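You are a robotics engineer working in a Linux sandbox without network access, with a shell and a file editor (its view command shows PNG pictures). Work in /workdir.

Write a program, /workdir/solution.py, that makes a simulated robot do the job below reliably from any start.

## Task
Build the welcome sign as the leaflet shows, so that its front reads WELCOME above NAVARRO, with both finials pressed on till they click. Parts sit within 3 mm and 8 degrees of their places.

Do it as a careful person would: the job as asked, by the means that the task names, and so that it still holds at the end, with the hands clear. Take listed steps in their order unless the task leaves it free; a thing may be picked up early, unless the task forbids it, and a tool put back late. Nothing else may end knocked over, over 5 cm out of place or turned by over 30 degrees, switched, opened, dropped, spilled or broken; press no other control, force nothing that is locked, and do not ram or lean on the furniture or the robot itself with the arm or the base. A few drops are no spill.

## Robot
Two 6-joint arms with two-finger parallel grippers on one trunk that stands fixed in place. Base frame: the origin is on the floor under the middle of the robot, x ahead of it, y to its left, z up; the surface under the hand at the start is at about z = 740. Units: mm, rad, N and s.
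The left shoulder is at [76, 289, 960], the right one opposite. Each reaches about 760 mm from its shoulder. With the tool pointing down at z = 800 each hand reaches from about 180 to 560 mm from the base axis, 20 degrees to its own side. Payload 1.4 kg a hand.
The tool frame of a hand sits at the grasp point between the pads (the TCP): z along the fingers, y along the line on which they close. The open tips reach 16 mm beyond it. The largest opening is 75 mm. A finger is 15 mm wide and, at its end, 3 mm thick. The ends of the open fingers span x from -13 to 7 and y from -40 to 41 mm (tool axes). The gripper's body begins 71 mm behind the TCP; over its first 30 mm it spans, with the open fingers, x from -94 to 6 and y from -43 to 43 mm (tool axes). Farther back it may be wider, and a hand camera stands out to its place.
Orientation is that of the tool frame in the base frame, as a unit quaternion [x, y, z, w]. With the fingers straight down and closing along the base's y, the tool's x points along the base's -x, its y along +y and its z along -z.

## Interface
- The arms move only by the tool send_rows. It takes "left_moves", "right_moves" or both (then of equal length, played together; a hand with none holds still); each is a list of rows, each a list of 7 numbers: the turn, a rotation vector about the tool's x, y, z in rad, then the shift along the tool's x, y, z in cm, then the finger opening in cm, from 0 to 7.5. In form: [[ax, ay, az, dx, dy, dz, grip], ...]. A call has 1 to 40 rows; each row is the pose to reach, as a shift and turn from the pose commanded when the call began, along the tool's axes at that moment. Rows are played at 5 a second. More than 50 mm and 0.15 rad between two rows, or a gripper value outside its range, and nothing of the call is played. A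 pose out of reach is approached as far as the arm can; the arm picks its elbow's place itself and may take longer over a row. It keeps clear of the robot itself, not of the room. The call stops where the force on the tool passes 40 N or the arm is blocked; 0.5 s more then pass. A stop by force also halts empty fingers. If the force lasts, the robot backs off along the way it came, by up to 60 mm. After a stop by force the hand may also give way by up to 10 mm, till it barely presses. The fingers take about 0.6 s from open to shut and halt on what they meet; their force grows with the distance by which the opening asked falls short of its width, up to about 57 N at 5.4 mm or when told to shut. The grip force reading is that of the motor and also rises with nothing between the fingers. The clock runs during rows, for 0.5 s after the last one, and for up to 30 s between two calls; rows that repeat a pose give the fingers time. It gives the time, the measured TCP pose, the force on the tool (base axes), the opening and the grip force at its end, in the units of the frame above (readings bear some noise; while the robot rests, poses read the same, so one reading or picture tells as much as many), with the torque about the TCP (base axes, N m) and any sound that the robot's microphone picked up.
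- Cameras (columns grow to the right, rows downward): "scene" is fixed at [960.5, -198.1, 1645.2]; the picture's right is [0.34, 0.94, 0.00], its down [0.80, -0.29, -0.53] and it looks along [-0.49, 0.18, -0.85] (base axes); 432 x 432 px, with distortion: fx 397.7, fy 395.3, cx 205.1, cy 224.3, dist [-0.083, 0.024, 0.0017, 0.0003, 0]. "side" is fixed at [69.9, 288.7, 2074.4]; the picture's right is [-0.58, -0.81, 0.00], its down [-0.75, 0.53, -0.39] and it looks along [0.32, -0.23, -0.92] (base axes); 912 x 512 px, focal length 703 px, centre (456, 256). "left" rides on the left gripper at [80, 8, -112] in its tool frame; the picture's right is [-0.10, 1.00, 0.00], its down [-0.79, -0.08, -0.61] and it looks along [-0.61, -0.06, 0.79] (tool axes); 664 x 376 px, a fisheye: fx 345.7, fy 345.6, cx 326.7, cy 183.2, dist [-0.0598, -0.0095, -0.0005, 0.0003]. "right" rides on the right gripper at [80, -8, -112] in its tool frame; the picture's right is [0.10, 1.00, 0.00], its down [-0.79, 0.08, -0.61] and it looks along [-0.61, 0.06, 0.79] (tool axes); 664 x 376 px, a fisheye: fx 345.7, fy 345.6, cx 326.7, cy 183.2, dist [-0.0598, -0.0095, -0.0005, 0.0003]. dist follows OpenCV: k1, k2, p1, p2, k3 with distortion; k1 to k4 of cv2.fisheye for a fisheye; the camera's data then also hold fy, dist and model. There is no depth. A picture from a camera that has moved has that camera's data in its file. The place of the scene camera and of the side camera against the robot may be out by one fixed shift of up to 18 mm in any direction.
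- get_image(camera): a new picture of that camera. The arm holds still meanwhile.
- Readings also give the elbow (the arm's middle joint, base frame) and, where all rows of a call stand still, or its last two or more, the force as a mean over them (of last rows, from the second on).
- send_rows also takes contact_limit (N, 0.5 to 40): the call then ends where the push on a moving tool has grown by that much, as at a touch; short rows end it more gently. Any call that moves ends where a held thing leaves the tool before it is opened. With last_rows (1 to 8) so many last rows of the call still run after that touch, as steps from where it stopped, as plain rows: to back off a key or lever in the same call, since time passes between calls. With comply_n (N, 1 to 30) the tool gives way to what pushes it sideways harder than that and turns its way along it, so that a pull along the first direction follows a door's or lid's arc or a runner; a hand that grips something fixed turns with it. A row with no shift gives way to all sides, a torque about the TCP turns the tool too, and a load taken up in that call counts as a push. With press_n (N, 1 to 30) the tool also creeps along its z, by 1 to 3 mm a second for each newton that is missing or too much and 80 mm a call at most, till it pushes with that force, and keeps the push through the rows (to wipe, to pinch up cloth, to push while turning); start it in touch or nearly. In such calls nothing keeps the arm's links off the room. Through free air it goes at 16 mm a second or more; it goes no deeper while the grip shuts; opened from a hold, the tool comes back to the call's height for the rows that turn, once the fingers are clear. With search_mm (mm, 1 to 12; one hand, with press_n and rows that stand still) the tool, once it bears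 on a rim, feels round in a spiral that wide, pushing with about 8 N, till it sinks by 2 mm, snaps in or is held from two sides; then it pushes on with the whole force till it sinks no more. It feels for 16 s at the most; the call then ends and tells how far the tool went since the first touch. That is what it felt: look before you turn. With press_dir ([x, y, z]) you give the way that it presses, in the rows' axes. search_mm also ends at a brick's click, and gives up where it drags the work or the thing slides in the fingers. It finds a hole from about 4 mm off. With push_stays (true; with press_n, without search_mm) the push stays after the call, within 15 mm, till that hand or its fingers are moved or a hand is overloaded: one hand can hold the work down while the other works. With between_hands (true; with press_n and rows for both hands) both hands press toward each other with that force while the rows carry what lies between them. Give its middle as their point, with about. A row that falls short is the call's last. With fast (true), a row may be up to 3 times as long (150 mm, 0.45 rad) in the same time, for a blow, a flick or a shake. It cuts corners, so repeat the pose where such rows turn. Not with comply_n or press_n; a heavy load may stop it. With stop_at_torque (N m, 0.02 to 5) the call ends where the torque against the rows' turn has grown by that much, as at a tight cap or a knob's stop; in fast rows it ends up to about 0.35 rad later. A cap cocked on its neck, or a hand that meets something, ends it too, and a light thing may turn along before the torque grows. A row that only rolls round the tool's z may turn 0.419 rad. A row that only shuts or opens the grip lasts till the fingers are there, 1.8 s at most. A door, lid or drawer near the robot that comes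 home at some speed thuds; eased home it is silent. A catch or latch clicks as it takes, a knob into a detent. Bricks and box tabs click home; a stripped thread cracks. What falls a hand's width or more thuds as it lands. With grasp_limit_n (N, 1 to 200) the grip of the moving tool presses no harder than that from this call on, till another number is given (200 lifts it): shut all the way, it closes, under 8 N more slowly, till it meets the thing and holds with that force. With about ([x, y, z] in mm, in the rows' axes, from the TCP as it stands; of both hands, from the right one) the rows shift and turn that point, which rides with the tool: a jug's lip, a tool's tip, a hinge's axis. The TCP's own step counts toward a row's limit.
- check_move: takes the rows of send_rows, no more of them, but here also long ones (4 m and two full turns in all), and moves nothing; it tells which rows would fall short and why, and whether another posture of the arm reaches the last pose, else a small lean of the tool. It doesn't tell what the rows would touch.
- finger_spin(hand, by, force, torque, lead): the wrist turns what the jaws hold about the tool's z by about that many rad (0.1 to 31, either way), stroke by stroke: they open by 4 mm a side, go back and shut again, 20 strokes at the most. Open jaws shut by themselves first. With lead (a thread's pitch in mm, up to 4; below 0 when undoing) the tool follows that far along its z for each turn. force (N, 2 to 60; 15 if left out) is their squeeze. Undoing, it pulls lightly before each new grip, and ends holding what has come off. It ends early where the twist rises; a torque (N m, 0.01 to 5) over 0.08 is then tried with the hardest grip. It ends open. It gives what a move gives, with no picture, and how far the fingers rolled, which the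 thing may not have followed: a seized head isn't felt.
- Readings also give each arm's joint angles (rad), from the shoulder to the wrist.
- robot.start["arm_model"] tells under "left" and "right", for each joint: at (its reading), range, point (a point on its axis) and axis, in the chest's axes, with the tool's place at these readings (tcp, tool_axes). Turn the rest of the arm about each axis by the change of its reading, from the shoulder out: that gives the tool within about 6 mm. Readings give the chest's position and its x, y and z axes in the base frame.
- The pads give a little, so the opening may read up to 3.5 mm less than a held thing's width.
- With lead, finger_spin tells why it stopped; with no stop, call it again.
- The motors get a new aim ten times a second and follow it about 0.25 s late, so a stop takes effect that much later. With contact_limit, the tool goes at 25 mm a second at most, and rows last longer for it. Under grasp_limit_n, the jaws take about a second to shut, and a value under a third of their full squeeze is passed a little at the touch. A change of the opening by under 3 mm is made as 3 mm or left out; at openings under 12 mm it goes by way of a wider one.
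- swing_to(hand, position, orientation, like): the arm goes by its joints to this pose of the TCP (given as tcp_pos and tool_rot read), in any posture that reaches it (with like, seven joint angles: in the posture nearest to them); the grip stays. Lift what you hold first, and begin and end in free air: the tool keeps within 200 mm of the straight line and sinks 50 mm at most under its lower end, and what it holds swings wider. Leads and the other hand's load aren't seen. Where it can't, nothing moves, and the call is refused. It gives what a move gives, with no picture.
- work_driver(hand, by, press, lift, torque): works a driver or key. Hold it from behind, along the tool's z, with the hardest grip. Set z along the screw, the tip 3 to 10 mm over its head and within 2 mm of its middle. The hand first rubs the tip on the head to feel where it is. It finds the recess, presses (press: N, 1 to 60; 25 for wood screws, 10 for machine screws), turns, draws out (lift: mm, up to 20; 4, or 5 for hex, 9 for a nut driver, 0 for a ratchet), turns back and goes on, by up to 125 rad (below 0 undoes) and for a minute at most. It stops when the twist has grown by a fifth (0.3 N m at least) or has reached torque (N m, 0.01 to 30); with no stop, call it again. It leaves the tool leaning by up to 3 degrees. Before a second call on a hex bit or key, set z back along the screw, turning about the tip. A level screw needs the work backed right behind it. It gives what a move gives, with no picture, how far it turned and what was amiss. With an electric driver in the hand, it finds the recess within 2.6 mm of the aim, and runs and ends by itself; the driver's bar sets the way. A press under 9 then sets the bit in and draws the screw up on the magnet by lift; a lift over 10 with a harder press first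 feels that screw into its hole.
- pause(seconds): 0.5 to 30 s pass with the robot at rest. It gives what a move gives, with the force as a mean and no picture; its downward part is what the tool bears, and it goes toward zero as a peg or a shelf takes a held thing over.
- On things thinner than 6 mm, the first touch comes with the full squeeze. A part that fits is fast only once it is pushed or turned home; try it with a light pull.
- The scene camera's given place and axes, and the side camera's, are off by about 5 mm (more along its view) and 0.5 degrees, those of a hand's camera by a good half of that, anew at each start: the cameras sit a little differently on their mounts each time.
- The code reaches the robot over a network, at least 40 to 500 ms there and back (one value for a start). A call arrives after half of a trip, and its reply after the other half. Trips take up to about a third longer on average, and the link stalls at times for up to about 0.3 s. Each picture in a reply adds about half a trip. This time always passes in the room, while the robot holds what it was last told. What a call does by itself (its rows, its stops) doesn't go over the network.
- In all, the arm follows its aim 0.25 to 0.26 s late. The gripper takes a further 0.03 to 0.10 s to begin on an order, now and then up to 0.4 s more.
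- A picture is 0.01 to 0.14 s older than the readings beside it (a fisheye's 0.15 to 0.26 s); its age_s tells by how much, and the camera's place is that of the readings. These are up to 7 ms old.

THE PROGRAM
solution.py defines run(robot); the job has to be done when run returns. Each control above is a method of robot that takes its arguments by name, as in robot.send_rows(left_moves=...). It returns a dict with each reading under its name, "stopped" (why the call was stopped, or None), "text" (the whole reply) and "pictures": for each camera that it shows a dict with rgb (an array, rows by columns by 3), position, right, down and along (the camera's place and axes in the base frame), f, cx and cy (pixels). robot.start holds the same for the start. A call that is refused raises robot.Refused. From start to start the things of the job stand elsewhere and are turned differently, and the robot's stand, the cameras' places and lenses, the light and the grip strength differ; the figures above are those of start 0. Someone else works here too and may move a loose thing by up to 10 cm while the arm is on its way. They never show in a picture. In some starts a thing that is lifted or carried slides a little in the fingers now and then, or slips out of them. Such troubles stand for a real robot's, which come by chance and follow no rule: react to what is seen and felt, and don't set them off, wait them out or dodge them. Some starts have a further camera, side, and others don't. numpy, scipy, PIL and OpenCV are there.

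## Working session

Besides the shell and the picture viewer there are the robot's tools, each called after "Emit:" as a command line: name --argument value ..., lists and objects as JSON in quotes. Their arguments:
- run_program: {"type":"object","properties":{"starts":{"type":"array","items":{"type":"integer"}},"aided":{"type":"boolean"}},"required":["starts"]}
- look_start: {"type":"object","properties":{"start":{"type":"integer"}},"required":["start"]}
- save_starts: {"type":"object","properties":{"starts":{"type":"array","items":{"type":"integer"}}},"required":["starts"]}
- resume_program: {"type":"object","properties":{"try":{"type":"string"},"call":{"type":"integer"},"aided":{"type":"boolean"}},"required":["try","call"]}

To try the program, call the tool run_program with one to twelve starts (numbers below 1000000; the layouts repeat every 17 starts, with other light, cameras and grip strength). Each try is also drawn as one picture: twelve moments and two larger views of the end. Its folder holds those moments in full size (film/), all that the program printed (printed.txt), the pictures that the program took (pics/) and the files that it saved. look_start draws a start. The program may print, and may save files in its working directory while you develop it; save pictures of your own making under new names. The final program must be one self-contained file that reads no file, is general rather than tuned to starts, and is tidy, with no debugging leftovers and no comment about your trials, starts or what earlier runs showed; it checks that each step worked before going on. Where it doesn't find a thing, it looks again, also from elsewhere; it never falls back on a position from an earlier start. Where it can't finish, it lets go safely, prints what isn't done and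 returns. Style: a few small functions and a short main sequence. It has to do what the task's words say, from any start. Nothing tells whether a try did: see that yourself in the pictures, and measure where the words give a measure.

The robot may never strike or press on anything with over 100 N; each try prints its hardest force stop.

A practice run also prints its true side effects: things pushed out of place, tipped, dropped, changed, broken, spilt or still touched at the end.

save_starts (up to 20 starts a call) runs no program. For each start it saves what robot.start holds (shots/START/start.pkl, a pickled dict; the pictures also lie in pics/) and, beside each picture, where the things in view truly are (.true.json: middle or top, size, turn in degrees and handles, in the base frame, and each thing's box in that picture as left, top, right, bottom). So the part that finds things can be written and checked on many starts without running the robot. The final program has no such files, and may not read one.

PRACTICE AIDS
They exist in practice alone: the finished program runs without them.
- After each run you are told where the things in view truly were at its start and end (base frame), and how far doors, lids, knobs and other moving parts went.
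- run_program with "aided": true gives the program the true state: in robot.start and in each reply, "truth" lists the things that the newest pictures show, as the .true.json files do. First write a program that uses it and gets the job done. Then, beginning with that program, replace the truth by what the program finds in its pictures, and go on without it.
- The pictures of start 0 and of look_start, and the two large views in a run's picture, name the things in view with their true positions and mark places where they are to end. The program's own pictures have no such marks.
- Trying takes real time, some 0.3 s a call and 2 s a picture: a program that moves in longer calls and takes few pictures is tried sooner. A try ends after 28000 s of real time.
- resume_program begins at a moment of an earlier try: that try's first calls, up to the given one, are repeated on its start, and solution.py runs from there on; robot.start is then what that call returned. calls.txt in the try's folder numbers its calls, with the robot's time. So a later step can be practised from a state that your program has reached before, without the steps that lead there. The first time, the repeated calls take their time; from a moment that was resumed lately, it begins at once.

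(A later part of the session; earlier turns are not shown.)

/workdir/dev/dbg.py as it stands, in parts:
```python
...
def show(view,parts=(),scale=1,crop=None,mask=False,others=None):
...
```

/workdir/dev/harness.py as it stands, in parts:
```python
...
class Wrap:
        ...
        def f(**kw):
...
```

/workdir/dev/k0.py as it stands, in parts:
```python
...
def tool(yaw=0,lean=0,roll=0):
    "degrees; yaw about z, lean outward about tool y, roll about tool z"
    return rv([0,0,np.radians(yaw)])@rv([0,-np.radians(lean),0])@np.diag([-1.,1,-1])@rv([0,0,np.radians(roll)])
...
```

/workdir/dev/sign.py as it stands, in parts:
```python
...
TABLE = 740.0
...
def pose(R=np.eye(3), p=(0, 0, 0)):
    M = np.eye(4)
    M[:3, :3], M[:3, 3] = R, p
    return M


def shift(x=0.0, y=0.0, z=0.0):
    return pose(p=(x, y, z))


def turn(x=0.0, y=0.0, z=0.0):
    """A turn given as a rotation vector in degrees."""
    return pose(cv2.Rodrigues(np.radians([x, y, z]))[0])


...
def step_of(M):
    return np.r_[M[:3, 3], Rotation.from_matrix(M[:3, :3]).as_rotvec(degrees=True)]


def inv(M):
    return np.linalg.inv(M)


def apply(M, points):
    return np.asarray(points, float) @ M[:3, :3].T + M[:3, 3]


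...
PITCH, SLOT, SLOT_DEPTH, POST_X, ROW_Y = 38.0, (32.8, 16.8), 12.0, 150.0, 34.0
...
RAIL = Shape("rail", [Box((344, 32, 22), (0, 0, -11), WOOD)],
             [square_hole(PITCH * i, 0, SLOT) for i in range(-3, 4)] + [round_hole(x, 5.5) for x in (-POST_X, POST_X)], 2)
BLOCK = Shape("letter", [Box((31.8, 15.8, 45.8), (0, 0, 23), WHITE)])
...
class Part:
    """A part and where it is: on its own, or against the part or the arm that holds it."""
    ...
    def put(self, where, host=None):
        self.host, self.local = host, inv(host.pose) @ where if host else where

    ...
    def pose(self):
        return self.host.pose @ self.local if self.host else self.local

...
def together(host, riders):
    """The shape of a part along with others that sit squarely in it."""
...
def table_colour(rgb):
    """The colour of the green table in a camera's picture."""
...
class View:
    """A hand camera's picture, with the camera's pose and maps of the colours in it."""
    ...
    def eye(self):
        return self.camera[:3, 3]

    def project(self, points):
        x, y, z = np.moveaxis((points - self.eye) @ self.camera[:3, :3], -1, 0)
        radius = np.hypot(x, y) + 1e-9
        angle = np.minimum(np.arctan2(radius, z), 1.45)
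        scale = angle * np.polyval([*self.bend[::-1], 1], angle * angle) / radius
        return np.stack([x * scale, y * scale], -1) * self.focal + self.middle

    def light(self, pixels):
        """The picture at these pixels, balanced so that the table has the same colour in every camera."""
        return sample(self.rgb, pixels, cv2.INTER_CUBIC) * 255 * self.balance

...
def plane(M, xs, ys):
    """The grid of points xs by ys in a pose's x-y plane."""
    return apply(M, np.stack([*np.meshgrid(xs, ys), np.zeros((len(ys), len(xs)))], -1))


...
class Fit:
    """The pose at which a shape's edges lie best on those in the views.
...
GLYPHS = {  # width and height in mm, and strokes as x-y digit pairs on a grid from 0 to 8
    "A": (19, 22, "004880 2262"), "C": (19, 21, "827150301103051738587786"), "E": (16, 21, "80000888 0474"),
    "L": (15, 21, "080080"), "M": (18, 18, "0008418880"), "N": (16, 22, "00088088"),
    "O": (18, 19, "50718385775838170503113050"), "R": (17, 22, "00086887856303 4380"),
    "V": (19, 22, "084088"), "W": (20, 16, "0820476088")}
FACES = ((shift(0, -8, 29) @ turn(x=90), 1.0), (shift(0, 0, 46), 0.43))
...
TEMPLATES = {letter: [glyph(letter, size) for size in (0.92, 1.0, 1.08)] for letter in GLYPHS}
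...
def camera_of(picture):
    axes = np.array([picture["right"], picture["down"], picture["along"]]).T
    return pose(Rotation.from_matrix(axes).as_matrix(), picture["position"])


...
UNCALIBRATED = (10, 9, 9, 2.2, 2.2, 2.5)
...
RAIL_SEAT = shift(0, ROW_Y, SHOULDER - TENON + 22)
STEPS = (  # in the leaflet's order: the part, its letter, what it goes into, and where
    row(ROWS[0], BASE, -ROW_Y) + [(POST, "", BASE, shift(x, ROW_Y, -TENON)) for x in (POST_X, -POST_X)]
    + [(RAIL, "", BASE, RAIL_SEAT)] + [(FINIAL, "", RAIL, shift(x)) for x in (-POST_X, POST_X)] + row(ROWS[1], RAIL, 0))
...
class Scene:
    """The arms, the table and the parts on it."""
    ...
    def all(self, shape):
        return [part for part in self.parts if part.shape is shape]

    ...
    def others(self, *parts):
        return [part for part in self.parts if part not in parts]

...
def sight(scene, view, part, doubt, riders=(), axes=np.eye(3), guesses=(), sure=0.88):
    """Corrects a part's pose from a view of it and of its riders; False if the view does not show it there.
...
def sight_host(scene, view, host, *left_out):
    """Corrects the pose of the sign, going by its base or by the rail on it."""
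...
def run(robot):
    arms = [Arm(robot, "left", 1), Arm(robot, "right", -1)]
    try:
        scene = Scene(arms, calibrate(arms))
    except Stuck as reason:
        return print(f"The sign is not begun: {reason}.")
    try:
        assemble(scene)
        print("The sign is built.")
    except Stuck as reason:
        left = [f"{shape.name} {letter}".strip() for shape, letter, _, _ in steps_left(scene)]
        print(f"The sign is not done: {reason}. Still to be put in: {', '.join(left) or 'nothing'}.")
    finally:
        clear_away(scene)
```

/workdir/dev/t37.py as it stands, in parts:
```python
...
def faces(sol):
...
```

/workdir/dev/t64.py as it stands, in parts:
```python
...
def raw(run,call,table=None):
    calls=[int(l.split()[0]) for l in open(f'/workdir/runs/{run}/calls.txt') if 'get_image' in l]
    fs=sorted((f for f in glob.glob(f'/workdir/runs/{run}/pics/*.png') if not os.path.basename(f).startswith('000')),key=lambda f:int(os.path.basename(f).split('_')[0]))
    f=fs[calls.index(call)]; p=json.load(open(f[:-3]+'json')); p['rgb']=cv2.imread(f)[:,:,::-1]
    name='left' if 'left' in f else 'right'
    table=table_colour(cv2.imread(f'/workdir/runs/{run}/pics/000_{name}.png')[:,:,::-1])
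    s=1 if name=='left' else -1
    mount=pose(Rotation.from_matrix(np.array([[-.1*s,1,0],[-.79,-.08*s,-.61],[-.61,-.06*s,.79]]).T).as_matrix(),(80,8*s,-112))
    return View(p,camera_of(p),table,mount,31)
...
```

```bash
cd /workdir; cat src/35_find.py; cat src/10_geometry.py
```

```text
# ---------------------------------------------------------------- finding parts on the table

CELL = 2.0
MAP_X, MAP_Y = np.arange(132, 900, CELL), np.arange(-680, 680, CELL)


def column_map(views, colour, heights, known=()):
    """For each place on the table, how many of the views show this colour at all the heights above it.

    What the known parts account for is left out.
    """
    bodies = [apply(part.pose, solid.points + 2 * np.sign((solid.points - solid.centre).round(3)))
              for part in known for solid in part.shape.solids if solid.colour == colour]
    total, seen = np.zeros((2, len(MAP_Y), len(MAP_X)), np.float32)
    for view in views:
        pixels, unknown = [view.pixels_at(height) for height in heights], blank(view.clear, map(view.project, bodies))
        clear = np.min([sample(unknown, p) for p in pixels], axis=0) * ramp(from_point(view.eye), 650, 350)
        total += clear * np.min([sample(view.colours[colour], p) for p in pixels], axis=0)
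        seen += clear
    return np.float32((total + 0.003) / (seen + 0.01))


def from_point(point):
    """A map of the distance from a point."""
    return np.hypot(*np.meshgrid(MAP_X - point[0], MAP_Y - point[1]))


def footprints(chart, size, yaws, least):
    """Poses on the table where the chart shows a rectangle of this size, the clearest first."""
    radius = int(np.hypot(*size) / 2 / CELL) + 4
    x, y = np.meshgrid(*[np.arange(-radius, radius + 1) * CELL] * 2)
    scores = []
    for yaw in np.radians(yaws):
        beyond = np.maximum(np.abs(x * np.cos(yaw) + y * np.sin(yaw)) - size[0] / 2,
                            np.abs(y * np.cos(yaw) - x * np.sin(yaw)) - size[1] / 2)
        inside, ring = ramp(beyond, 0.5, -1.5), (beyond > 1) & (beyond < 6)
        scores.append(cv2.filter2D(chart, -1, np.float32(inside / inside.sum() - 0.8 * ring / ring.sum())))
    best, which = np.max(scores, axis=0), np.argmax(scores, axis=0)
    rows, columns = np.nonzero((best > least) & (best == cv2.dilate(best, np.ones((7, 7)))))
    order = np.argsort(-best[rows, columns])
    return [shift(MAP_X[c], MAP_Y[r], TABLE) @ turn(z=yaws[which[r, c]]) for r, c in zip(rows[order], columns[order])]


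def base_spots(view):
    """The poses at which the view may show the sign's base."""
    spots = footprints(column_map([view], WOOD, [26]), (344, 116), np.arange(-140, -39, 3), 0.25)
    return [spot @ shift(z=26) for spot in spots[:4]]


def best_views(views, shape, where):
    """The views that show most of a part at this pose, the best first."""
    points = apply(where, shape.points)
    shown = {view: view.shows(points).mean() for view in views}
    return sorted((view for view in views if shown[view] > 0.65),
                  key=lambda view: np.linalg.norm(view.eye - points.mean(0)) / shown[view] ** 4)


def read_block(fits, flips):
    """The block that these fits show, turned so that its letter reads right, with each letter's score."""
    first = fits[0].pose
    turns = [min(FLIPS, key=lambda flip: np.linalg.norm(step_of(inv(first) @ fit.pose @ flip))) for fit in fits]
    scores = np.array([sum(letter_scores(fit.views[0], fit.pose @ t @ flip, fit.others) for fit, t in zip(fits, turns))
                       for flip in flips])
    best = (scores.max(1) + 0.08 * (np.arange(len(flips)) == 0)).argmax()  # the top of an N or O reads both ways
    return Part(BLOCK, first @ FLIPS[best], scores[best])


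def sunk(shape, where, others):
    """How deep a part at this pose would be in the table or in other parts."""
    points = apply(where, shape.points)
    return -min(0, points[:, 2].min() - TABLE, *(distances(points, other).min() for other in others))


def fits_near(views, shape, guess, doubt, others):
    """How well the views bear out a guess, from 0 to 1, and their good fits that agree, the best first."""
    least = 0.75 if doubt is PROPPED else shape.least
    doubt = np.multiply(doubt, [1, 1, 1, 0.3, 0.3, 0.3] if shape in (RAIL, HOLDER) else 1)
    fits = sorted((Fit([view], shape, guess, doubt, others) for view in best_views(views, shape, guess)[:3]),
                  key=lambda fit: -fit.share * fit.good(0))
    agreed = [fit for fit in fits if fit.good(least)
              and distances(apply(fit.pose, shape.points), Part(shape, fits[0].pose)).max() < 9
              and sunk(shape, fit.pose, others) < sunk(shape, guess, others) + 6]
    return np.mean([fit.share if fit in agreed else 0.3 for fit in fits] or [0]), agreed


def part_at(views, shape, guesses, doubt, others):
    """The part that the views show best near one of the guesses, or None.

    One view will do if it is a very clear one, or if the part plainly stands upright on the table.
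    """
    support, fits = max((fits_near(views, shape, guess, doubt, others) for guess in guesses), key=lambda found: found[0])
    if fits:
        part = read_block(fits, FLIPS[:2] if doubt is UPRIGHT else FLIPS) if shape is BLOCK else Part(shape, fits[0].pose)
        part.support, read = support - 0.12 * (doubt is PROPPED), part.scores.max() if shape is BLOCK else 1
        plain = doubt is UPRIGHT and read > 0.15
        return part if plain or ((len(fits) > 1 or part.support > 0.75) and read > -0.05) else None


FORWARD, BACKWARD, SIDEWAYS = turn(x=90), turn(x=-90), turn(y=90)
LARGE = (  # how parts stand or lie: the heights to look for their colour at, their outline and their turns
    (RAIL, [4, 21], (344, 32), [np.eye(4)]), (HOLDER, [3, 22], (140, 70), [np.eye(4)]))
STANDING = (*LARGE, (BLOCK, [10, 25, 40], (34, 20), [np.eye(4)]), (FINIAL, [8, 29], (22, 22), [np.eye(4)]),
            (POST, [28, 54, 80], (26, 26), [turn(z=yaw) for yaw in (0, 30, 60)]))
FALLEN = ((BLOCK, [4, 14], (32, 46), [FORWARD]), (BLOCK, [6, 28], (46, 18), [SIDEWAYS]),
          (FINIAL, [8, 16], (22, 36), [turn(x=86), turn(x=-86)]), (RAIL, [31], (344, 22), [FORWARD, BACKWARD]),
          (POST, [6, 20], (24, 76), [shift(y=-12) @ FORWARD, shift(y=12) @ BACKWARD]))
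UPRIGHT, FLAT, PROPPED = (5, 5, 0.5, 0.5, 0.5, 10), (5, 5, 1.5, 1.5, 1.5, 10), (6, 6, 6, 14, 14, 14)
STOCK = {RAIL: 1, HOLDER: 1, BLOCK: 14, POST: 2, FINIAL: 2}


def lacking(parts, shape):
    return sum(part.shape is shape for part in parts) < STOCK[shape]


def wanted(parts, part):
    """Whether such a part is lacking, and no other one is where it is."""
    foot = apply(part.pose, [0, 0, 22]) if part.shape is POST else part.middle
    return lacking(parts, part.shape) and all(distances(np.array([part.middle, foot]), other).min() > 3 for other in parts)


def guesses_for(views, parts, area, looks, floor=0):
    """Lacking shapes, each with a group of poses at which the views may show it, on a floor that high above the table."""
    for shape, heights, size, facings in (look for look in looks if lacking(parts, look[0])):
        for holder in (part for part in parts if part.shape is HOLDER and shape is POST and tilt(facings[0]) < 45):
            yield from ((shape, [holder.pose @ shift(x, 0, 24 - TENON)]) for x in (-35, 35))
        chart = column_map(views, shape.solids[0].colour, np.add(heights, floor), parts) * area
        count = 2 * (STOCK[shape] - sum(part.shape is shape for part in parts)) + 2
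        for spot in footprints(chart, size, np.arange(-180, 0, 3 if shape is RAIL else 10), 0.25)[:count]:
            yield shape, [shift(z=floor) @ spot @ shift(*facing[:3, 3]) @ resting(shape, facing) for facing in facings]


def sightings(views, parts, groups, doubt):
    """The lacking parts that the views show near these groups of guesses."""
    for shape, guesses in groups:
        if wanted(parts, Part(shape, guesses[0])):
            part = part_at(views, shape, guesses, doubt, list(parts))
            if part:
                log("   seen", part, part.pose, part.support)
                yield part


def admit(parts, seen):
    for part in seen:
        if wanted(parts, part):
            log("found", part, part.pose, part.support)
            parts.append(part)


def stray(views, parts, floors):
    """The place, on one of the floors, where the views show the colour of a lacking part most clearly, or None."""
    colours = {shape.solids[0].colour for shape in (BLOCK, FINIAL, POST, RAIL) if lacking(parts, shape)}
    clearest, place = 0.35, None
    for (floor, area), colour in itertools.product(floors, colours):
        chart = cv2.blur(area * column_map(views, colour, [floor + 11], parts), (9, 9))
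        row, column = np.unravel_index(chart.argmax(), chart.shape)
        if chart.max() > clearest:
            clearest, place = chart.max(), np.array([MAP_X[column], MAP_Y[row], TABLE + floor + 11])
    return place
"""Builds the welcome sign: WELCOME on the rail above NAVARRO on the base.

The arms first calibrate themselves on the sign's base. Every part is then found by fitting
its edges in the hand cameras, before it is taken, while it is held and after it is let go.
Lengths are in mm, poses are 4 x 4 matrices in the robot's base frame.
"""
import contextlib
import copy
import functools
import itertools

import cv2
import numpy as np
from scipy.optimize import least_squares, linear_sum_assignment
from scipy.spatial.transform import Rotation

cv2.setNumThreads(1)

TABLE = 740.0
DICE = np.random.default_rng(0)


class Trouble(Exception):
    """A step did not work out, and is worth another try."""


class Stuck(Exception):
    """The job cannot be taken further."""


def log(*words):
    pass


# ---------------------------------------------------------------- poses

def pose(R=np.eye(3), p=(0, 0, 0)):
    M = np.eye(4)
    M[:3, :3], M[:3, 3] = R, p
    return M


def shift(x=0.0, y=0.0, z=0.0):
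    return pose(p=(x, y, z))


def turn(x=0.0, y=0.0, z=0.0):
    """A turn given as a rotation vector in degrees."""
    return pose(cv2.Rodrigues(np.radians([x, y, z]))[0])


def nudge(step):
    """The pose for a shift (mm) and a rotation vector (degrees)."""
    return shift(*step[:3]) @ turn(*step[3:6])


def step_of(M):
    return np.r_[M[:3, 3], Rotation.from_matrix(M[:3, :3]).as_rotvec(degrees=True)]


def inv(M):
    return np.linalg.inv(M)


def apply(M, points):
    return np.asarray(points, float) @ M[:3, :3].T + M[:3, 3]


def unit(v):
    return v / np.maximum(np.linalg.norm(v, axis=-1, keepdims=True), 1e-9)


def heading(M):
    """The direction of a pose's x axis on the table, in degrees."""
    return np.degrees(np.arctan2(M[1, 0], M[0, 0]))


def tilt(M):
    return np.degrees(np.arccos(np.clip(M[2, 2], -1, 1)))


def level(M, z):
    """The pose set upright at a height."""
    return shift(*M[:2, 3], z) @ turn(z=heading(M))


def blend(A, B, t):
    """The pose a share t of the straight way from A to B."""
    spin = step_of(inv(A) @ B)[3:] * t
    return pose((A @ turn(*spin))[:3, :3], A[:3, 3] + (B[:3, 3] - A[:3, 3]) * t)


def aim(position, yaw=0.0, lean=0.0):
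    """A tool pose that points down and leans outward, toward the direction yaw."""
    return shift(*position) @ turn(z=yaw) @ turn(y=180 - lean)


def ramp(x, low, high):
    return np.clip((x - low) / (high - low), 0, 1)


# ---------------------------------------------------------------- kinematics

UPPER_ARM, FOREARM, FOREARM_BEND = 264.0, np.hypot(245, 60), np.degrees(np.arctan2(60, 245))
WRIST, REACH, CRANK = 74.0, 166.2, 44.0
JOINT_LOW = np.array([-110, -85, FOREARM_BEND + 14, -86, -85, -115])
JOINT_HIGH = np.array([110, 115, 170, 86, 85, 115])


def hinge(axis, degrees):
    """Turns about the x, y or z axis (0, 1 or 2), for one angle or many."""
    i, j, angle = (axis + 1) % 3, (axis + 2) % 3, np.radians(degrees)
    M = np.zeros(np.shape(angle) + (4, 4))
    M[..., i, i] = M[..., j, j] = np.cos(angle)
    M[..., j, i], M[..., i, j], M[..., axis, axis], M[..., 3, 3] = np.sin(angle), -np.sin(angle), 1, 1
    return M


LINKS = ((2, shift(20)), (1, shift(z=UPPER_ARM) @ turn(y=-90)), (1, shift(245, 0, 60)), (1, shift(WRIST)),
         (2, np.eye(4)), (0, shift(REACH, 0, -CRANK) @ turn(y=90)))


def forward(side, q):
    """Tool poses for joint angles in degrees (one set or many); side is 1 for the left arm, -1 for the right."""
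    M = shift(60, 300 * side, 960)
    for joint, (axis, link) in enumerate(LINKS):
        M = M @ hinge(axis, q[..., joint]) @ link
    return M


def inverse(side, M):
    """Joint angles for tool poses (one or many); a pose too far away gives a stretched arm."""
    x, y, z, p = (M[..., :3, i] for i in range(4))
    wx, wy, wz = np.moveaxis(p - REACH * z - CRANK * x - [60, 300 * side, 960], -1, 0)
    swing = np.arctan2(wy, wx)
    out = np.stack([np.cos(swing), np.sin(swing), 0 * swing], -1)
    across = np.cross([0, 0, 1], out)
    yaw = np.arcsin(np.clip((z * across).sum(-1), -1, 1))
    pitch = np.arctan2(-z[..., 2], (z * out).sum(-1))
    up = out * np.sin(pitch)[..., None] + np.cos(pitch)[..., None] * [0, 0, 1]
    roll = np.arctan2((y * up).sum(-1), -(x * up).sum(-1))
    r, h = np.hypot(wx, wy) - 20 - WRIST * np.cos(pitch), wz + WRIST * np.sin(pitch)
    bend = np.arccos(np.clip((r * r + h * h - UPPER_ARM ** 2 - FOREARM ** 2) / (2 * UPPER_ARM * FOREARM), -1, 1))
    lift = np.arctan2(r, h) - np.arctan2(FOREARM * np.sin(bend), UPPER_ARM + FOREARM * np.cos(bend))
    elbow = bend + np.radians(FOREARM_BEND)
    return np.degrees(np.stack([swing, lift, elbow, pitch - lift - elbow + np.pi / 2, yaw, roll], -1))
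```

```bash
cd /workdir; cat src/40_arm.py; cat dev/final.py; sed -n 1,60p src/45_calibrate.py
```

```text
# ---------------------------------------------------------------- the arms

OPEN, EMPTY = 75.0, 6.0
STIFFNESS = np.array([80, 80, 80, 10, 10, 10])  # N m for each rad by which a joint is commanded past where it stands
STICTION = np.array([0.4, 0.55, -0.55, 1, 1, 1])  # degrees of shaking that free the joints of their friction
ERROR_DOUBT = np.array([0.7, 1, 1.5, 2.5, 2, 2] + [0.4, 0.4] + [10, 6, 4] + [1, 1, 1, 0.4, 0.4, 0.4])
NO_FORCE = np.zeros(3)


def camera_of(picture):
    axes = np.array([picture["right"], picture["down"], picture["along"]]).T
    return pose(Rotation.from_matrix(axes).as_matrix(), picture["position"])


def from_robot(tools, mount):
    """The room that the hand and its camera have to the robot's stand and shoulders."""
    x, y, z = np.moveaxis([(tools @ spot)[..., :3, 3] for spot in (mount, shift(-44, 0, -80))], -1, 0)
    camera, gripper = np.hypot(np.maximum(x - 160, 0), np.maximum(z - 843, 0))
    shoulder = np.hypot(x[0] - 60, np.abs(y[0]) - 300)
    return np.min([camera - 30, gripper - 98, shoulder - 110, tools[..., 0, 3] - 192], axis=0)


def eased(count):
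    share = np.arange(1, count + 1) / count
    return share * share * (3 - 2 * share)


def row_count(start, goal, pace):
    step = step_of(inv(start) @ goal)
    return int(1.5 * max(np.linalg.norm(step[:3]) / pace, np.linalg.norm(step[3:]) / min(pace / 2, 7))) + 1


class Arm:
    """One arm with its camera. All its poses are true ones, corrected by the calibration."""

    def __init__(self, robot, name, side):
        self.robot, self.name, self.side = robot, name, side
        self.error, self.droop, self.strain, self.heard = np.zeros(len(ERROR_DOUBT)), np.zeros(6), 0, ""
        self.note(robot.start)
        picture = robot.start["pictures"][name]
        self.given_mount = self.mount = inv(self.read) @ camera_of(picture)
        self.table = table_colour(picture["rgb"])
        self.command, self.goal, self.grip = self.read, self.pose, OPEN
        self.held, self.hold, self.width = None, None, 0.0
        self.rest, self.ahead = aim((280, 420 * side, 955), 0, 5), aim((420, 300 * side, 965), 0, 15)

    def note(self, reply):
        self.reply = reply
        self.read = pose(Rotation.from_quat(reply[self.name + "_tool_rot"]).as_matrix(), reply[self.name + "_tcp_pos"])
        self.pose = self.corrected(self.read, self.error)
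        self.opening = reply[self.name + "_gripper_width"]
        self.heard += str(reply.get("heard", ""))

    @staticmethod
    def joint_error(q, error):
        """Offsets of the joints and their sag under the arm's weight."""
        return error[:6] + [0, error[6] * np.sin(np.radians(q[1])), 0, error[7] * np.sin(np.radians(q[1:4].sum())), 0, 0]

    def corrected(self, read, error):
        q = inverse(self.side, read)
        true = forward(self.side, q + self.joint_error(q, error)) @ inv(forward(self.side, q)) @ read
        return shift(*error[8:11]) @ true @ nudge(error[11:])

    def true_joints(self, goals):
        return inverse(self.side, shift(*-self.error[8:11]) @ goals @ inv(nudge(self.error[11:])))

    def joints(self, goal):
        """The joints' readings with the tool at the goal, or as near as they allow."""
        q = self.true_joints(goal)
        return np.clip(q - self.joint_error(q, self.error), JOINT_LOW - 1.5, JOINT_HIGH + 1.5)

    def tool_at(self, q):
        return self.corrected(forward(self.side, q), self.error)

    def from_robot(self, q):
        """The room to the robot's body at these joint readings, both as it is read and as it truly is."""
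        true = shift(*self.error[8:11]) @ forward(self.side, q + self.error[:6])
        return np.minimum(from_robot(forward(self.side, q), self.given_mount), from_robot(true, self.mount) + 5)

    def too_near(self, angles):
        """Whether a way, given as joint angles, takes the hand nearer to the robot than it may come."""
        return self.from_robot(np.array(angles)).min() < min(self.from_robot(inverse(self.side, self.read)) - 6, -8)

    def leeway(self, goals):
        """Degrees that the nearest joint has left to its limit; below 0 a goal is out of reach or too near the robot."""
        q = self.true_joints(goals) - self.error[:6]
        return np.minimum(np.minimum(q - JOINT_LOW, JOINT_HIGH - q).min(-1), self.from_robot(q) - 2)

    def ease(self, *goals):
        """The leeway at the hardest of these goals, as far as more of it is of use."""
        return min(self.leeway(np.array(goals)).min(), 8)

    def give(self, q, force, lever=NO_FORCE):
        """Degrees by which the soft joints give when the tool pushes with a force (N) at a lever from the TCP."""
        here = forward(self.side, q)
        moves = [forward(self.side, q + np.degrees(1e-4) * joint) @ inv(here) for joint in np.eye(6)]
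        point = here[:3, 3] + lever
        return np.degrees([(apply(move, point) - point) @ force / 0.1 for move in moves] / STIFFNESS)

    def call(self, control, **arguments):
        try:
            return getattr(self.robot, control)(**arguments)
        except self.robot.Refused as refusal:
            self.goal = self.corrected(self.command, self.error)
            raise Trouble(f"{control} was refused: {refusal}") from refusal

    def look(self):
        picture = self.call("get_image", camera=self.name)["pictures"][self.name]
        read = camera_of(picture) @ inv(self.given_mount)
        view = View(picture, self.corrected(read, self.error) @ self.mount, self.table, self.mount, self.opening)
        view.read, self.read, self.pose = read, read, view.tool
        return view

    def anchor(self):
        """Commands the arm outright, in free air, since rows count from the last commanded pose."""
        self.note(self.call("swing_to", hand=self.name, position=self.command[:3, 3].tolist(),
                            orientation=Rotation.from_matrix(self.command[:3, :3]).as_quat().tolist()))

    def play(self, angles):
        """Plays joint angles, one set a row."""
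        if self.too_near(angles):
            self.goal = self.corrected(self.command, self.error)
            raise Trouble(f"the {self.name} hand would come too near the robot")
        self.strain = 0
        commands = in_small_steps(self.command, [forward(self.side, q + self.droop) for q in angles])
        for first in range(0, len(commands), 40):
            steps = [step_of(inv(self.command) @ command) for command in commands[first:first + 40]]
            rows = [[*np.radians(s[3:]).tolist(), *(s[:3] / 10).tolist(), float(self.grip) / 10] for s in steps]
            self.note(self.call("send_rows", **{self.name + "_moves": rows}))
            self.command = commands[first:first + 40][-1]
            if self.reply["stopped"] or "out of reach" in self.reply["text"]:
                short, self.command = np.linalg.norm((self.command - self.read)[:3, 3]), self.read
                if self.reply["stopped"] or short > 12:
                    self.goal = self.pose
                    raise Trouble(self.reply["stopped"] or f"the {self.name} arm fell short of its goal")
        if self.held and self.opening < self.width - 4:
            self.width = self.opening
            raise Trouble(f"the {self.held} has slipped")

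    def move(self, goal, pace=40.0):
        """Moves the tool along a straight line, by about pace mm a row at most."""
        angles = [self.joints(blend(self.goal, goal, share)) for share in eased(row_count(self.goal, goal, pace))]
        self.goal = goal
        self.play(angles + angles[-1:])

    def way_over(self, goal, height):
        """Joint angles, row by row, that take the tool up to a height, across, and down to the goal."""
        stops = [self.goal, *(shift(z=max(height - M[2, 3], 0)) @ M for M in (self.goal, goal)), goal]
        corners = np.array([self.joints(stop) for stop in stops])
        lengths = [max(np.linalg.norm(a[:3, 3] - b[:3, 3]) / pace, np.abs(qa - qb).max() / 7) + 1e-3
                   for a, b, qa, qb, pace in zip(stops, stops[1:], corners, corners[1:], (25, 42, 25))]
        along = eased(int(1.5 * sum(lengths)) + 1) * sum(lengths)
        return np.array([np.interp(along, np.cumsum([0] + lengths), joint) for joint in corners.T]).T

    def swing(self, goal, height=0):
        """Moves the tool across with all joints turning evenly, at a height or as low as its ends lie."""
        angles, self.goal = self.way_over(goal, height), goal
        self.play([*angles, angles[-1]])

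    def feel(self, *steps, lever=NO_FORCE, shake=0.7, calm=10):
        """Goes through steps of (goal, force, rows), shaking the joints so that friction bends neither way nor force."""
        angles, start, strain = [], self.goal, self.strain
        for goal, force, count in steps:
            give = self.give(self.joints(goal), force, lever)
            angles += [self.joints(blend(start, goal, t)) + strain + (give - strain) * t
                       for t in np.arange(1, count + 1) / count]
            start, strain = goal, give
        sizes = np.r_[np.full(len(angles), shake), np.linspace(shake, 0, calm + 1)]
        angles, self.goal = angles + angles[-1:] * (calm + 1), start
        self.play([q + STICTION * size * (-1) ** (i // 2) for i, (q, size) in enumerate(zip(angles, sizes))])
        self.strain = strain

    def settle(self, goal):
        """Brings the tool to a goal in free air as exactly as can be, and learns how far the arm droops there."""
        for _ in range(3):
            self.feel((goal, NO_FORCE, row_count(self.goal, goal, 12)))
            log("   settled", goal[:3, 3] - self.pose[:3, 3], self.droop)
            miss = np.linalg.norm(goal[:3, 3] - self.pose[:3, 3])
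            if miss > 16:
                self.droop, self.goal = np.zeros(6), self.pose
                raise Trouble(f"the {self.name} hand is held up")
            self.droop = np.clip(self.droop + 0.65 * (self.joints(goal) - inverse(self.side, self.read)), -2.5, 2.5)
            if miss < 2.5:
                return

        self.grip = opening
        self.play([self.joints(self.goal)] * 4)


def in_small_steps(start, commands):
    """The commands with rows put in wherever a step would be too long for one."""
    rows = []
    for command in commands:
        step = step_of(inv(start) @ command)
        count = int(max(np.linalg.norm(step[:3]) / 48, np.linalg.norm(step[3:]) / 8)) + 1
        rows += [blend(start, command, (i + 1) / count) for i in range(count)]
        start = command
    return rows
"writes dev/final_solution.py: sign.py without its development logging"
import re, ast
s = open('/workdir/dev/sign.py').read()
s = s.replace('def log(*words):\n    pass\n\n\n', '')
s = ''.join(l for l in s.splitlines(True) if not re.match(r'\s*log\(', l))
assert not re.search(r'(?<![.\w])log\(', s)
ast.parse(s)
open('/workdir/dev/final_solution.py', 'w').write(s)
# ---------------------------------------------------------------- calibration

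UNCALIBRATED = (10, 9, 9, 2.2, 2.2, 2.5)
HIGH = 935.0


def looking_at(arm, point, yaw, lean, distance):
    """The tool pose from which the camera sees the point clear of the fingers."""
    tool = aim((0, 0, 0), yaw, lean)
    return shift(*(point - apply(tool @ arm.mount, np.array([0, -0.25, 0.97]) * distance))) @ tool


def find_base(view):
    """The fit of the sign's base wherever the view shows it, or None."""
    fits = [Fit([view], BASE, spot, UNCALIBRATED) for spot in base_spots(view)]
    return max((fit for fit in fits if fit.good(0.5, 120)), key=lambda fit: fit.met, default=None)


def first_sight_of_base(arm):
    for x, y, yaw, lean in ((440, 120, -10, 22), (330, 80, -10, 8), (400, 160, -25, 12), (330, 0, 0, 15)):
        arm.swing(aim((x, y * arm.side, HIGH + 25), yaw * arm.side, lean))
        view = arm.look()
        fit = find_base(view)
        if fit:
            return view, fit.pose
    raise Trouble("the sign's base was not found")


def varied_outlooks(arm, view, base, count):
    """Tool poses that show the whole base, in postures as unlike as can be, in a handy order."""
    outline = apply(base, BASE.edges(np.array([0, 0, 200]))[::4, :3])
    goals = []
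    for yaw, lean, along, across, far in DICE.uniform((-75, -5, -80, -50, 200), (35, 45, 80, 50, 390), (900, 5)):
        goal = looking_at(arm, apply(base, [along, across, 0]), yaw * arm.side, lean, far)
        if goal[2, 3] > HIGH - 20 and goal[1, 3] * arm.side > -60 and goal[0, 3] < base[0, 3] + 40 and arm.leeway(goal) > 4:
            if view.shows(apply(view.tool @ inv(goal), outline)).mean() > 0.88:
                goals.append(goal)
    angles = inverse(arm.side, np.array([view.tool] + goals))
    apart = np.linalg.norm(angles[:, None] - angles, axis=-1)
    chosen, tour = [0], [0]
    for _ in goals[:count]:
        chosen.append(apart[chosen].min(0).argmax())
    while len(tour) < len(chosen):
        tour.append(min(set(chosen) - set(tour), key=lambda i: apart[tour[-1], i]))
    return [goals[i - 1] for i in tour[1:]]


def calibration_views(arm):
    """Views of the base from many sides, each with the base's pose in it."""
    view, base = first_sight_of_base(arm)
    sights = []
    for goal in varied_outlooks(arm, view, base, 10):
        arm.swing(goal)
        view = arm.look()
        fit = Fit([view], BASE, base, UNCALIBRATED)
        fit = fit if fit.good(0.78, 200) else find_base(view)
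        if fit and fit.good(0.7, 200):
            sights.append((view, base := fit.pose))
    arm.swing(arm.rest)
    if len(sights) < 5:
```

```bash
cd /workdir/dev; cat > raw.py <<'E'
"views and a built sign from the raw pictures of any run"
from harness import *
def files(run):
    calls=[int(l.split()[0]) for l in open(f'/workdir/runs/{run}/calls.txt') if 'get_image' in l]
    fs=sorted((f for f in glob.glob(f'/workdir/runs/{run}/pics/*.png') if not os.path.basename(f).startswith('000')),key=lambda f:int(os.path.basename(f).split('_')[0]))
    assert len(fs)==len(calls),run
    return dict(zip(calls,fs))
def pic_of(f):
    pic=json.load(open(f[:-4]+'.json')); pic['rgb']=cv2.imread(f)[:,:,::-1]; return pic
def mount_of(name):
    s=1 if name=='left' else -1
    R=np.array([[-.10*s,1,0],[-.79,-.08*s,-.61],[-.61,-.06*s,.79]]).T
    return pose(Rotation.from_matrix(R).as_matrix(),(80,8*s,-112))
def raw_view(run,call,opening=75,F=None):
    F=F or files(run); f=F[call]; name='left' if 'left' in f else 'right'
    first=glob.glob(f'/workdir/runs/{run}/pics/000_{name}.png') or [next(g for g in F.values() if name in g)]
    pic=pic_of(f); v=View(pic,camera_of(pic),table_colour(pic_of(first[0])['rgb']),mount_of(name),opening); v.n=call; v.name=name; return v
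def built(base,upto=99):
    sc=Scene([],base)
    for shape,letter,host,local in STEPS[:upto]:
        h=sc.all(host)[0]; p=Part(shape,np.eye(4)); p.letter=letter; p.put(h.pose@local,h); sc.parts.append(p)
        p.scores=np.array([3.*(l==letter) for l in GLYPHS])
    return sc
def lock(sc,v,host,guesses):
    "fits the host and moves the camera so that the sign stays level"
    riders=sc.riders(host); sh=together(host,riders); oth=sc.others(host,*riders)
    best=max((Fit([v],sh,g,UNCALIBRATED,oth) for g in guesses),key=lambda f:f.met)
    for _ in range(2):
        best=max([best]+[Fit([v],sh,best.pose@shift(PITCH*i),(4,4,4,1,1,1),oth) for i in (-1,0,1)],key=lambda f:f.met)
    M=host.pose@inv(best.pose); v.camera=M@v.camera; v.tool=M@v.tool
    return best
def inspected(run,call,rail,F=None):
    v=raw_view(run,call,F=F); mid=apply(v.camera,np.array([0,-.25,.97])*235)
    yaw=np.degrees(np.arctan2(-v.tool[0,1],v.tool[1,1]))-90
    loc=(RAIL_SEAT if rail else np.eye(4)); off=[0,0 if rail else -ROW_Y,15]
    hz=TABLE+26+loc[2,3]+15; d=mid-v.eye; mid=v.eye+d*(hz-v.eye[2])/d[2]
    base=shift(*mid)@turn(z=yaw)@shift(*-np.array(off))@inv(loc)
    sc=built(base); host=sc.all(RAIL)[0] if rail else sc.base
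    fit=lock(sc,v,host,[shift(a,b,c)@host.pose for a,b,c in ((0,0,0),(15,0,0),(-15,0,0),(0,15,0),(0,-15,0))])
    return sc,v,host,fit
E
cat > t90.py <<'E'
from raw import *
ims=[]
for call in (551,560):
    sc,v,host,fit=inspected('055_start142',call,True); print(call,fit.share,fit.count)
    shown=[]
    for b in sc.all(BLOCK):
        if b.host is host:
            loc=b.local; sight_host(sc,v,host,b); ok=sight(sc,v,b,(1.5,1.5,2,2,2,2)); print(b,ok,step_of(inv(loc)@b.local)); shown.append(Part(BLOCK,b.pose)); b.local=loc
    ims.append(show(v,shown,3,(host.middle+[0,0,25],1400,420)))
cv2.imwrite('/workdir/tmp/a.png',np.vstack(ims)[:,:,::-1])
E
python3 t90.py
```

```text
551 0.7533692722371967 742
letter W True [-0.22  0.02  0.21  0.37  0.58  0.66]
letter E True [-0.32 -0.18  0.02 -0.05  0.19  0.76]
letter L True [-0.12 -0.27  0.16  0.15  0.4  -0.69]
letter C True [ 0.34  0.45  3.22 -1.13  0.48 -0.18]
letter O True [-0.1  -0.11 -0.29 -0.37  0.31 -0.44]
letter M True [-0.51  0.39 -0.13  0.11  0.03  0.02]
letter E True [ 0.44 -0.02  0.21  0.64 -0.24 -0.49]
560 0.7678812415654521 741
letter W True [-0.17 -0.16  0.33  0.24  0.53  1.  ]
letter E True [-0.48  0.03  0.09  0.25  0.57  0.82]
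letter L True [-0.17 -0.31  0.23  0.26  0.46 -0.63]
letter C True [ 0.63  0.92  4.25 -0.51 -0.56 -0.05]
letter O True [-0.33 -0.16 -0.36 -0.13  0.57 -0.12]
letter M True [-0.5   0.32  0.01  0.2  -0.15  0.16]
letter E True [ 0.5  -0.11  0.27  0.54 -0.16 -0.48]
```

View /workdir/tmp/a.png

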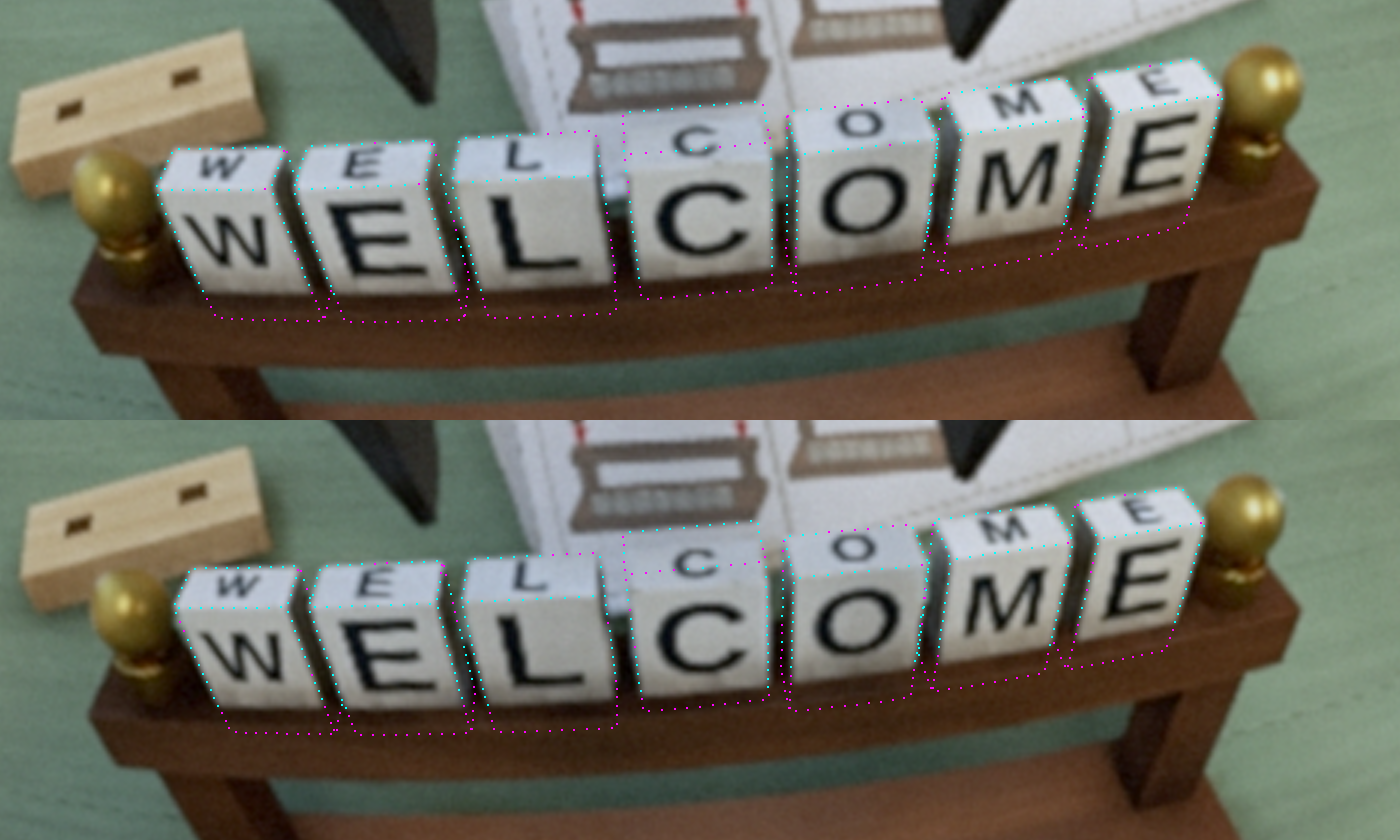

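```bash
cd /workdir/dev; cat > t91.py <<'E'
"collects the last two inspection views of finished runs, locked to the sign"
from raw import *
from multiprocessing import Pool
def one(run):
    try:
        pr=open(f'/workdir/runs/{run}/printed.txt').read()
        if 'The sign is built' not in pr: return
        F=files(run); calls=sorted(F)[-2:]; out=[]
        for call,rail in zip(calls,(False,True)):
            sc,v,host,fit=inspected(run,call,rail,F)
            miss=[]
            for b in sc.all(BLOCK):
                if b.host is host:
                    loc=b.local; ok=sight(sc,v,b,(1.5,1.5,2,2,2,2)); miss.append(np.r_[step_of(inv(loc)@b.local),ok]); b.local=loc
            out.append(dict(run=run,call=call,rail=rail,base=sc.base.pose,camera=v.camera,tool=v.tool,share=fit.share,miss=np.array(miss)))
        return out
    except Exception as e: print(run,repr(e))
runs=[d.split('/')[-1] for d in sorted(glob.glob('/workdir/runs/0[345]*')) if d.split('/')[-1][:3]>='039']
with Pool(2) as p: R=[x for r in p.map(one,runs,1) if r for x in r]
pickle.dump(R,open('/workdir/tmp/insp.pkl','wb')); print(len(R),np.percentile([r['share'] for r in R],[0,1,5,50]))
E
time timeout 570 python3 t91.py
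```

```text
206 [0.71 0.71 0.76 0.82]
real	5m40.164s
user	11m14.057s
sys	0m0.661s
```

```bash
cd /workdir/dev; cat > t92.py <<'E'
"patches of the front faces in the inspection views"
from raw import *
R=pickle.load(open('/workdir/tmp/insp.pkl','rb')); out=[]
for r in R:
    v=raw_view(r['run'],r['call']); v.camera,v.tool=r['camera'],r['tool']; sc=built(r['base'])
    host=sc.all(RAIL)[0] if r['rail'] else sc.base
    for b,m in zip([b for b in sc.all(BLOCK) if b.host is host],r['miss']):
        grid=plane(b.pose@FACES[0][0],np.arange(-17,18),np.arange(30,-21,-1))
        out.append(dict(run=r['run'],rail=r['rail'],letter=b.letter,x=b.local[0,3],miss=m,patch=v.light(v.project(grid)).mean(-1)))
pickle.dump(out,open('/workdir/tmp/faces.pkl','wb'))
E
time python3 t92.py; cat > t93.py <<'E'
from raw import *
P=pickle.load(open('/workdir/tmp/faces.pkl','rb'))
def rise(patch,letter):
    picture=np.minimum(patch/(cv2.blur(cv2.dilate(patch,np.ones((7,7))),(7,7))+.02),.92)
    m=np.max([cv2.matchTemplate(picture,t,cv2.TM_CCOEFF_NORMED) for t in TEMPLATES[letter]],axis=(0,2))
    i=np.clip(m.argmax(),1,len(m)-2); a,b,c=m[i-1:i+2]
    return 16-(i+.5*(a-c)/(a-2*b+c)),b
for p in P: p['rise'],p['q']=rise(p['patch'],p['letter'])
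for rail in (False,True):
  for x in range(-3,4):
    S=[p for p in P if p['rail']==rail and round(p['x']/38)==x]
    r=np.array([p['rise'] for p in S]); e=np.array([p['miss'][2] for p in S]); q=np.array([p['q'] for p in S])
    print(S[0]['letter'],'glyph',np.percentile(r,[0,5,50,95,100]),'edge',np.percentile(e,[0,5,50,95,100]),'q',np.percentile(q,[0,50]),'tilts',np.abs([p['miss'][3:5] for p in S]).max(0),min(p['miss'][6] for p in S))
E
python3 t93.py
```

```text
N glyph [-0.16 -0.06  0.26  0.64  0.72] edge [-0.21 -0.1   0.21  0.64  0.71] q [0.9  0.92] tilts [1.54 0.88] 1.0
A glyph [0.9  0.96 1.18 1.49 1.64] edge [-0.94 -0.47  0.04  0.37  1.06] q [0.88 0.92] tilts [2.37 1.11] 1.0
V glyph [0.06 0.37 0.6  0.8  1.  ] edge [-1.26 -0.43  0.16  0.65  1.09] q [0.9  0.93] tilts [3.07 2.06] 1.0
A glyph [0.89 1.03 1.26 1.49 1.65] edge [-1.83 -0.13  0.26  0.97  1.16] q [0.9  0.92] tilts [2.24 0.99] 1.0
R glyph [0.35 0.62 0.97 1.2  1.39] edge [-1.02 -0.52 -0.05  0.53  0.81] q [0.85 0.87] tilts [3.26 2.06] 1.0
R glyph [0.5  0.68 0.98 1.27 1.32] edge [-0.87 -0.3   0.14  0.64  0.9 ] q [0.85 0.87] tilts [3.75 1.43] 1.0
O glyph [-0.15  0.02  0.39  0.85  1.05] edge [-0.25 -0.07  0.27  0.66  0.83] q [0.91 0.94] tilts [2.76 1.  ] 1.0
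W glyph [-0.13 -0.02  0.3   0.72  1.24] edge [-0.28 -0.19 -0.01  0.32  0.38] q [0.83 0.86] tilts [1.12 1.  ] 1.0
E glyph [-0.04  0.22  0.56  0.88  1.17] edge [-0.56 -0.46 -0.11  0.28  1.28] q [0.92 0.95] tilts [2.05 0.83] 1.0
L glyph [-0.62 -0.33  0.3   0.75  0.87] edge [-2.22 -1.72 -0.2   0.19  0.29] q [0.94 0.95] tilts [2.85 2.51] 1.0
C glyph [-0.15 -0.01  0.52  0.81  0.91] edge [-0.64 -0.38  0.06  0.44  0.69] q [0.9  0.93] tilts [1.86 0.54] 1.0
O glyph [-0.04  0.03  0.28  0.71  0.85] edge [-2.27 -1.4  -0.26  0.19  0.38] q [0.91 0.94] tilts [3.32 2.28] 1.0
M glyph [0.42 0.57 0.98 1.23 1.36] edge [-0.66 -0.45 -0.14  0.24  1.15] q [0.82 0.84] tilts [3.19 0.52] 1.0
E glyph [-0.02  0.07  0.48  0.81  0.92] edge [-0.76 -0.42 -0.05  0.22  0.42] q [0.93 0.95] tilts [1.21 0.64] 1.0
real	0m7.148s
user	0m6.895s
sys	0m0.280s
```

```bash
cd /workdir; grep -h -o "TROUBLE.*" runs/0*/log.txt | sed 's/letter [A-Z]/letter/; s/[0-9]\+/N/g' | cut -c1-70 | sort | uniq -c | sort -rn | head -40; grep -n "does not sit right\|is not in its place\|does not read" runs/0*/log.txt | cut -c1-150; sed -n 1,32p src/60_plan.py
```

```text
     65 TROUBLE dev drop
     25 TROUBLE the fingers closed to N mm on the rail
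     23 TROUBLE the finial is not where it was
     20 TROUBLE no hand can bring the post to its place
     19 TROUBLE no hand can bring the letter to its place
     16 TROUBLE the right hand is held up
     14 TROUBLE the finial cannot be set down there as it is held
     10 TROUBLE the letter is not where it was
      9 TROUBLE the fingers closed to N mm on the letter
      8 TROUBLE the left arm fell short of its goal
      8 TROUBLE the fingers closed to N mm on the finial
      8 TROUBLE no hand can bring the rail to its place
      7 TROUBLE the rail is not where it was
      6 TROUBLE the post is not where it was
      5 TROUBLE the finial has slid in the fingers
      4 TROUBLE the letter is the other way round
      4 TROUBLE the letter does not sit right
      4 TROUBLE the fingers did not close on the finial
      4 TROUBLE no hand can bring the finial to its place
      3 TROUBLE the right arm fell short of its goal
      3 TROUBLE the post has slipped
      3 TROUBLE stopped in row N (right hand): the held thing left the tool; t
      3 TROUBLE stopped in row N (right hand): the arm was blocked; the comman
      3 TROUBLE stopped in row N (left hand): the held thing left the tool; th
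      2 TROUBLE the rail is not seen in the hand
      2 TROUBLE the letter has slid in the fingers
      2 TROUBLE the letter does not go into its place
      2 TROUBLE stopped in row N (left hand): the force on the tool passed its
      1 TROUBLE the rail has to be taken another way
      1 TROUBLE the rail does not go into its place
      1 TROUBLE the post is not seen in the hand
      1 TROUBLE the post has to be taken another way
      1 TROUBLE the post has slid in the fingers
      1 TROUBLE the post does not go into its place
      1 TROUBLE the letter has to be taken another way
      1 TROUBLE the left hand is held up
      1 TROUBLE the fingers did not close on the letter
      1 TROUBLE the base is not where it was
runs/024_start5/log.txt:539:[587 1298s] TROUBLE the letter E does not sit right
runs/030_start23/log.txt:579:[665 1490s] TROUBLE the letter E does not sit right
runs/030_start26/log.txt:539:[522 1170s] TROUBLE the letter L does not sit right
runs/030_start28/log.txt:515:[552 1226s] TROUBLE the letter E does not sit right
# ---------------------------------------------------------------- choosing an arm, a hold and a way

PAD, FINGERTIP = np.array([-3.0, 0.0, 9.0]), np.array([6.5, 0.0, 16.0])


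class Hold:
    """A way to grip a part: the pose of the pads on it, and how wide it is there.

    Only a hold that is final suits the part's place in the sign.
    """

    def __init__(self, pads, width, cost, final=False):
        self.grip = pads @ shift(*-PAD)
        self.width, self.opening, self.cost, self.final = width, width + 16, cost, final


def holds_around(z, reach, axes, width, cost=2):
    """Holds from all round the y axes of these turns, with the pads drawn toward the hand."""
    facings = [axis @ turn(y=lean) for axis in axes for lean in np.arange(0, 360, 7.5)]
    return [Hold(shift(*[0, 0, z] - np.clip(1.6 * facing[:3, 2], -1, 1) * reach) @ facing, width, cost)
            for facing in facings]


def slot_pinch(y, lean):
    """The hold on what lies between two slots, with a fingertip's corner as deep in each as it goes."""
    slope = np.tan(np.radians(lean))
    depth = SLOT[1] / (slope + 1 / slope)
    corner = aim((0, y - SLOT[1] / 2 + depth * slope, -depth), 90, lean)
    return Hold(corner @ shift(*PAD - FINGERTIP), 2 * PITCH - SLOT[0], abs(lean - 30) / 10, lean < 51)


BLOCK_HOLDS = (  # by its sides for the slot; for moving it about, by any two faces
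```

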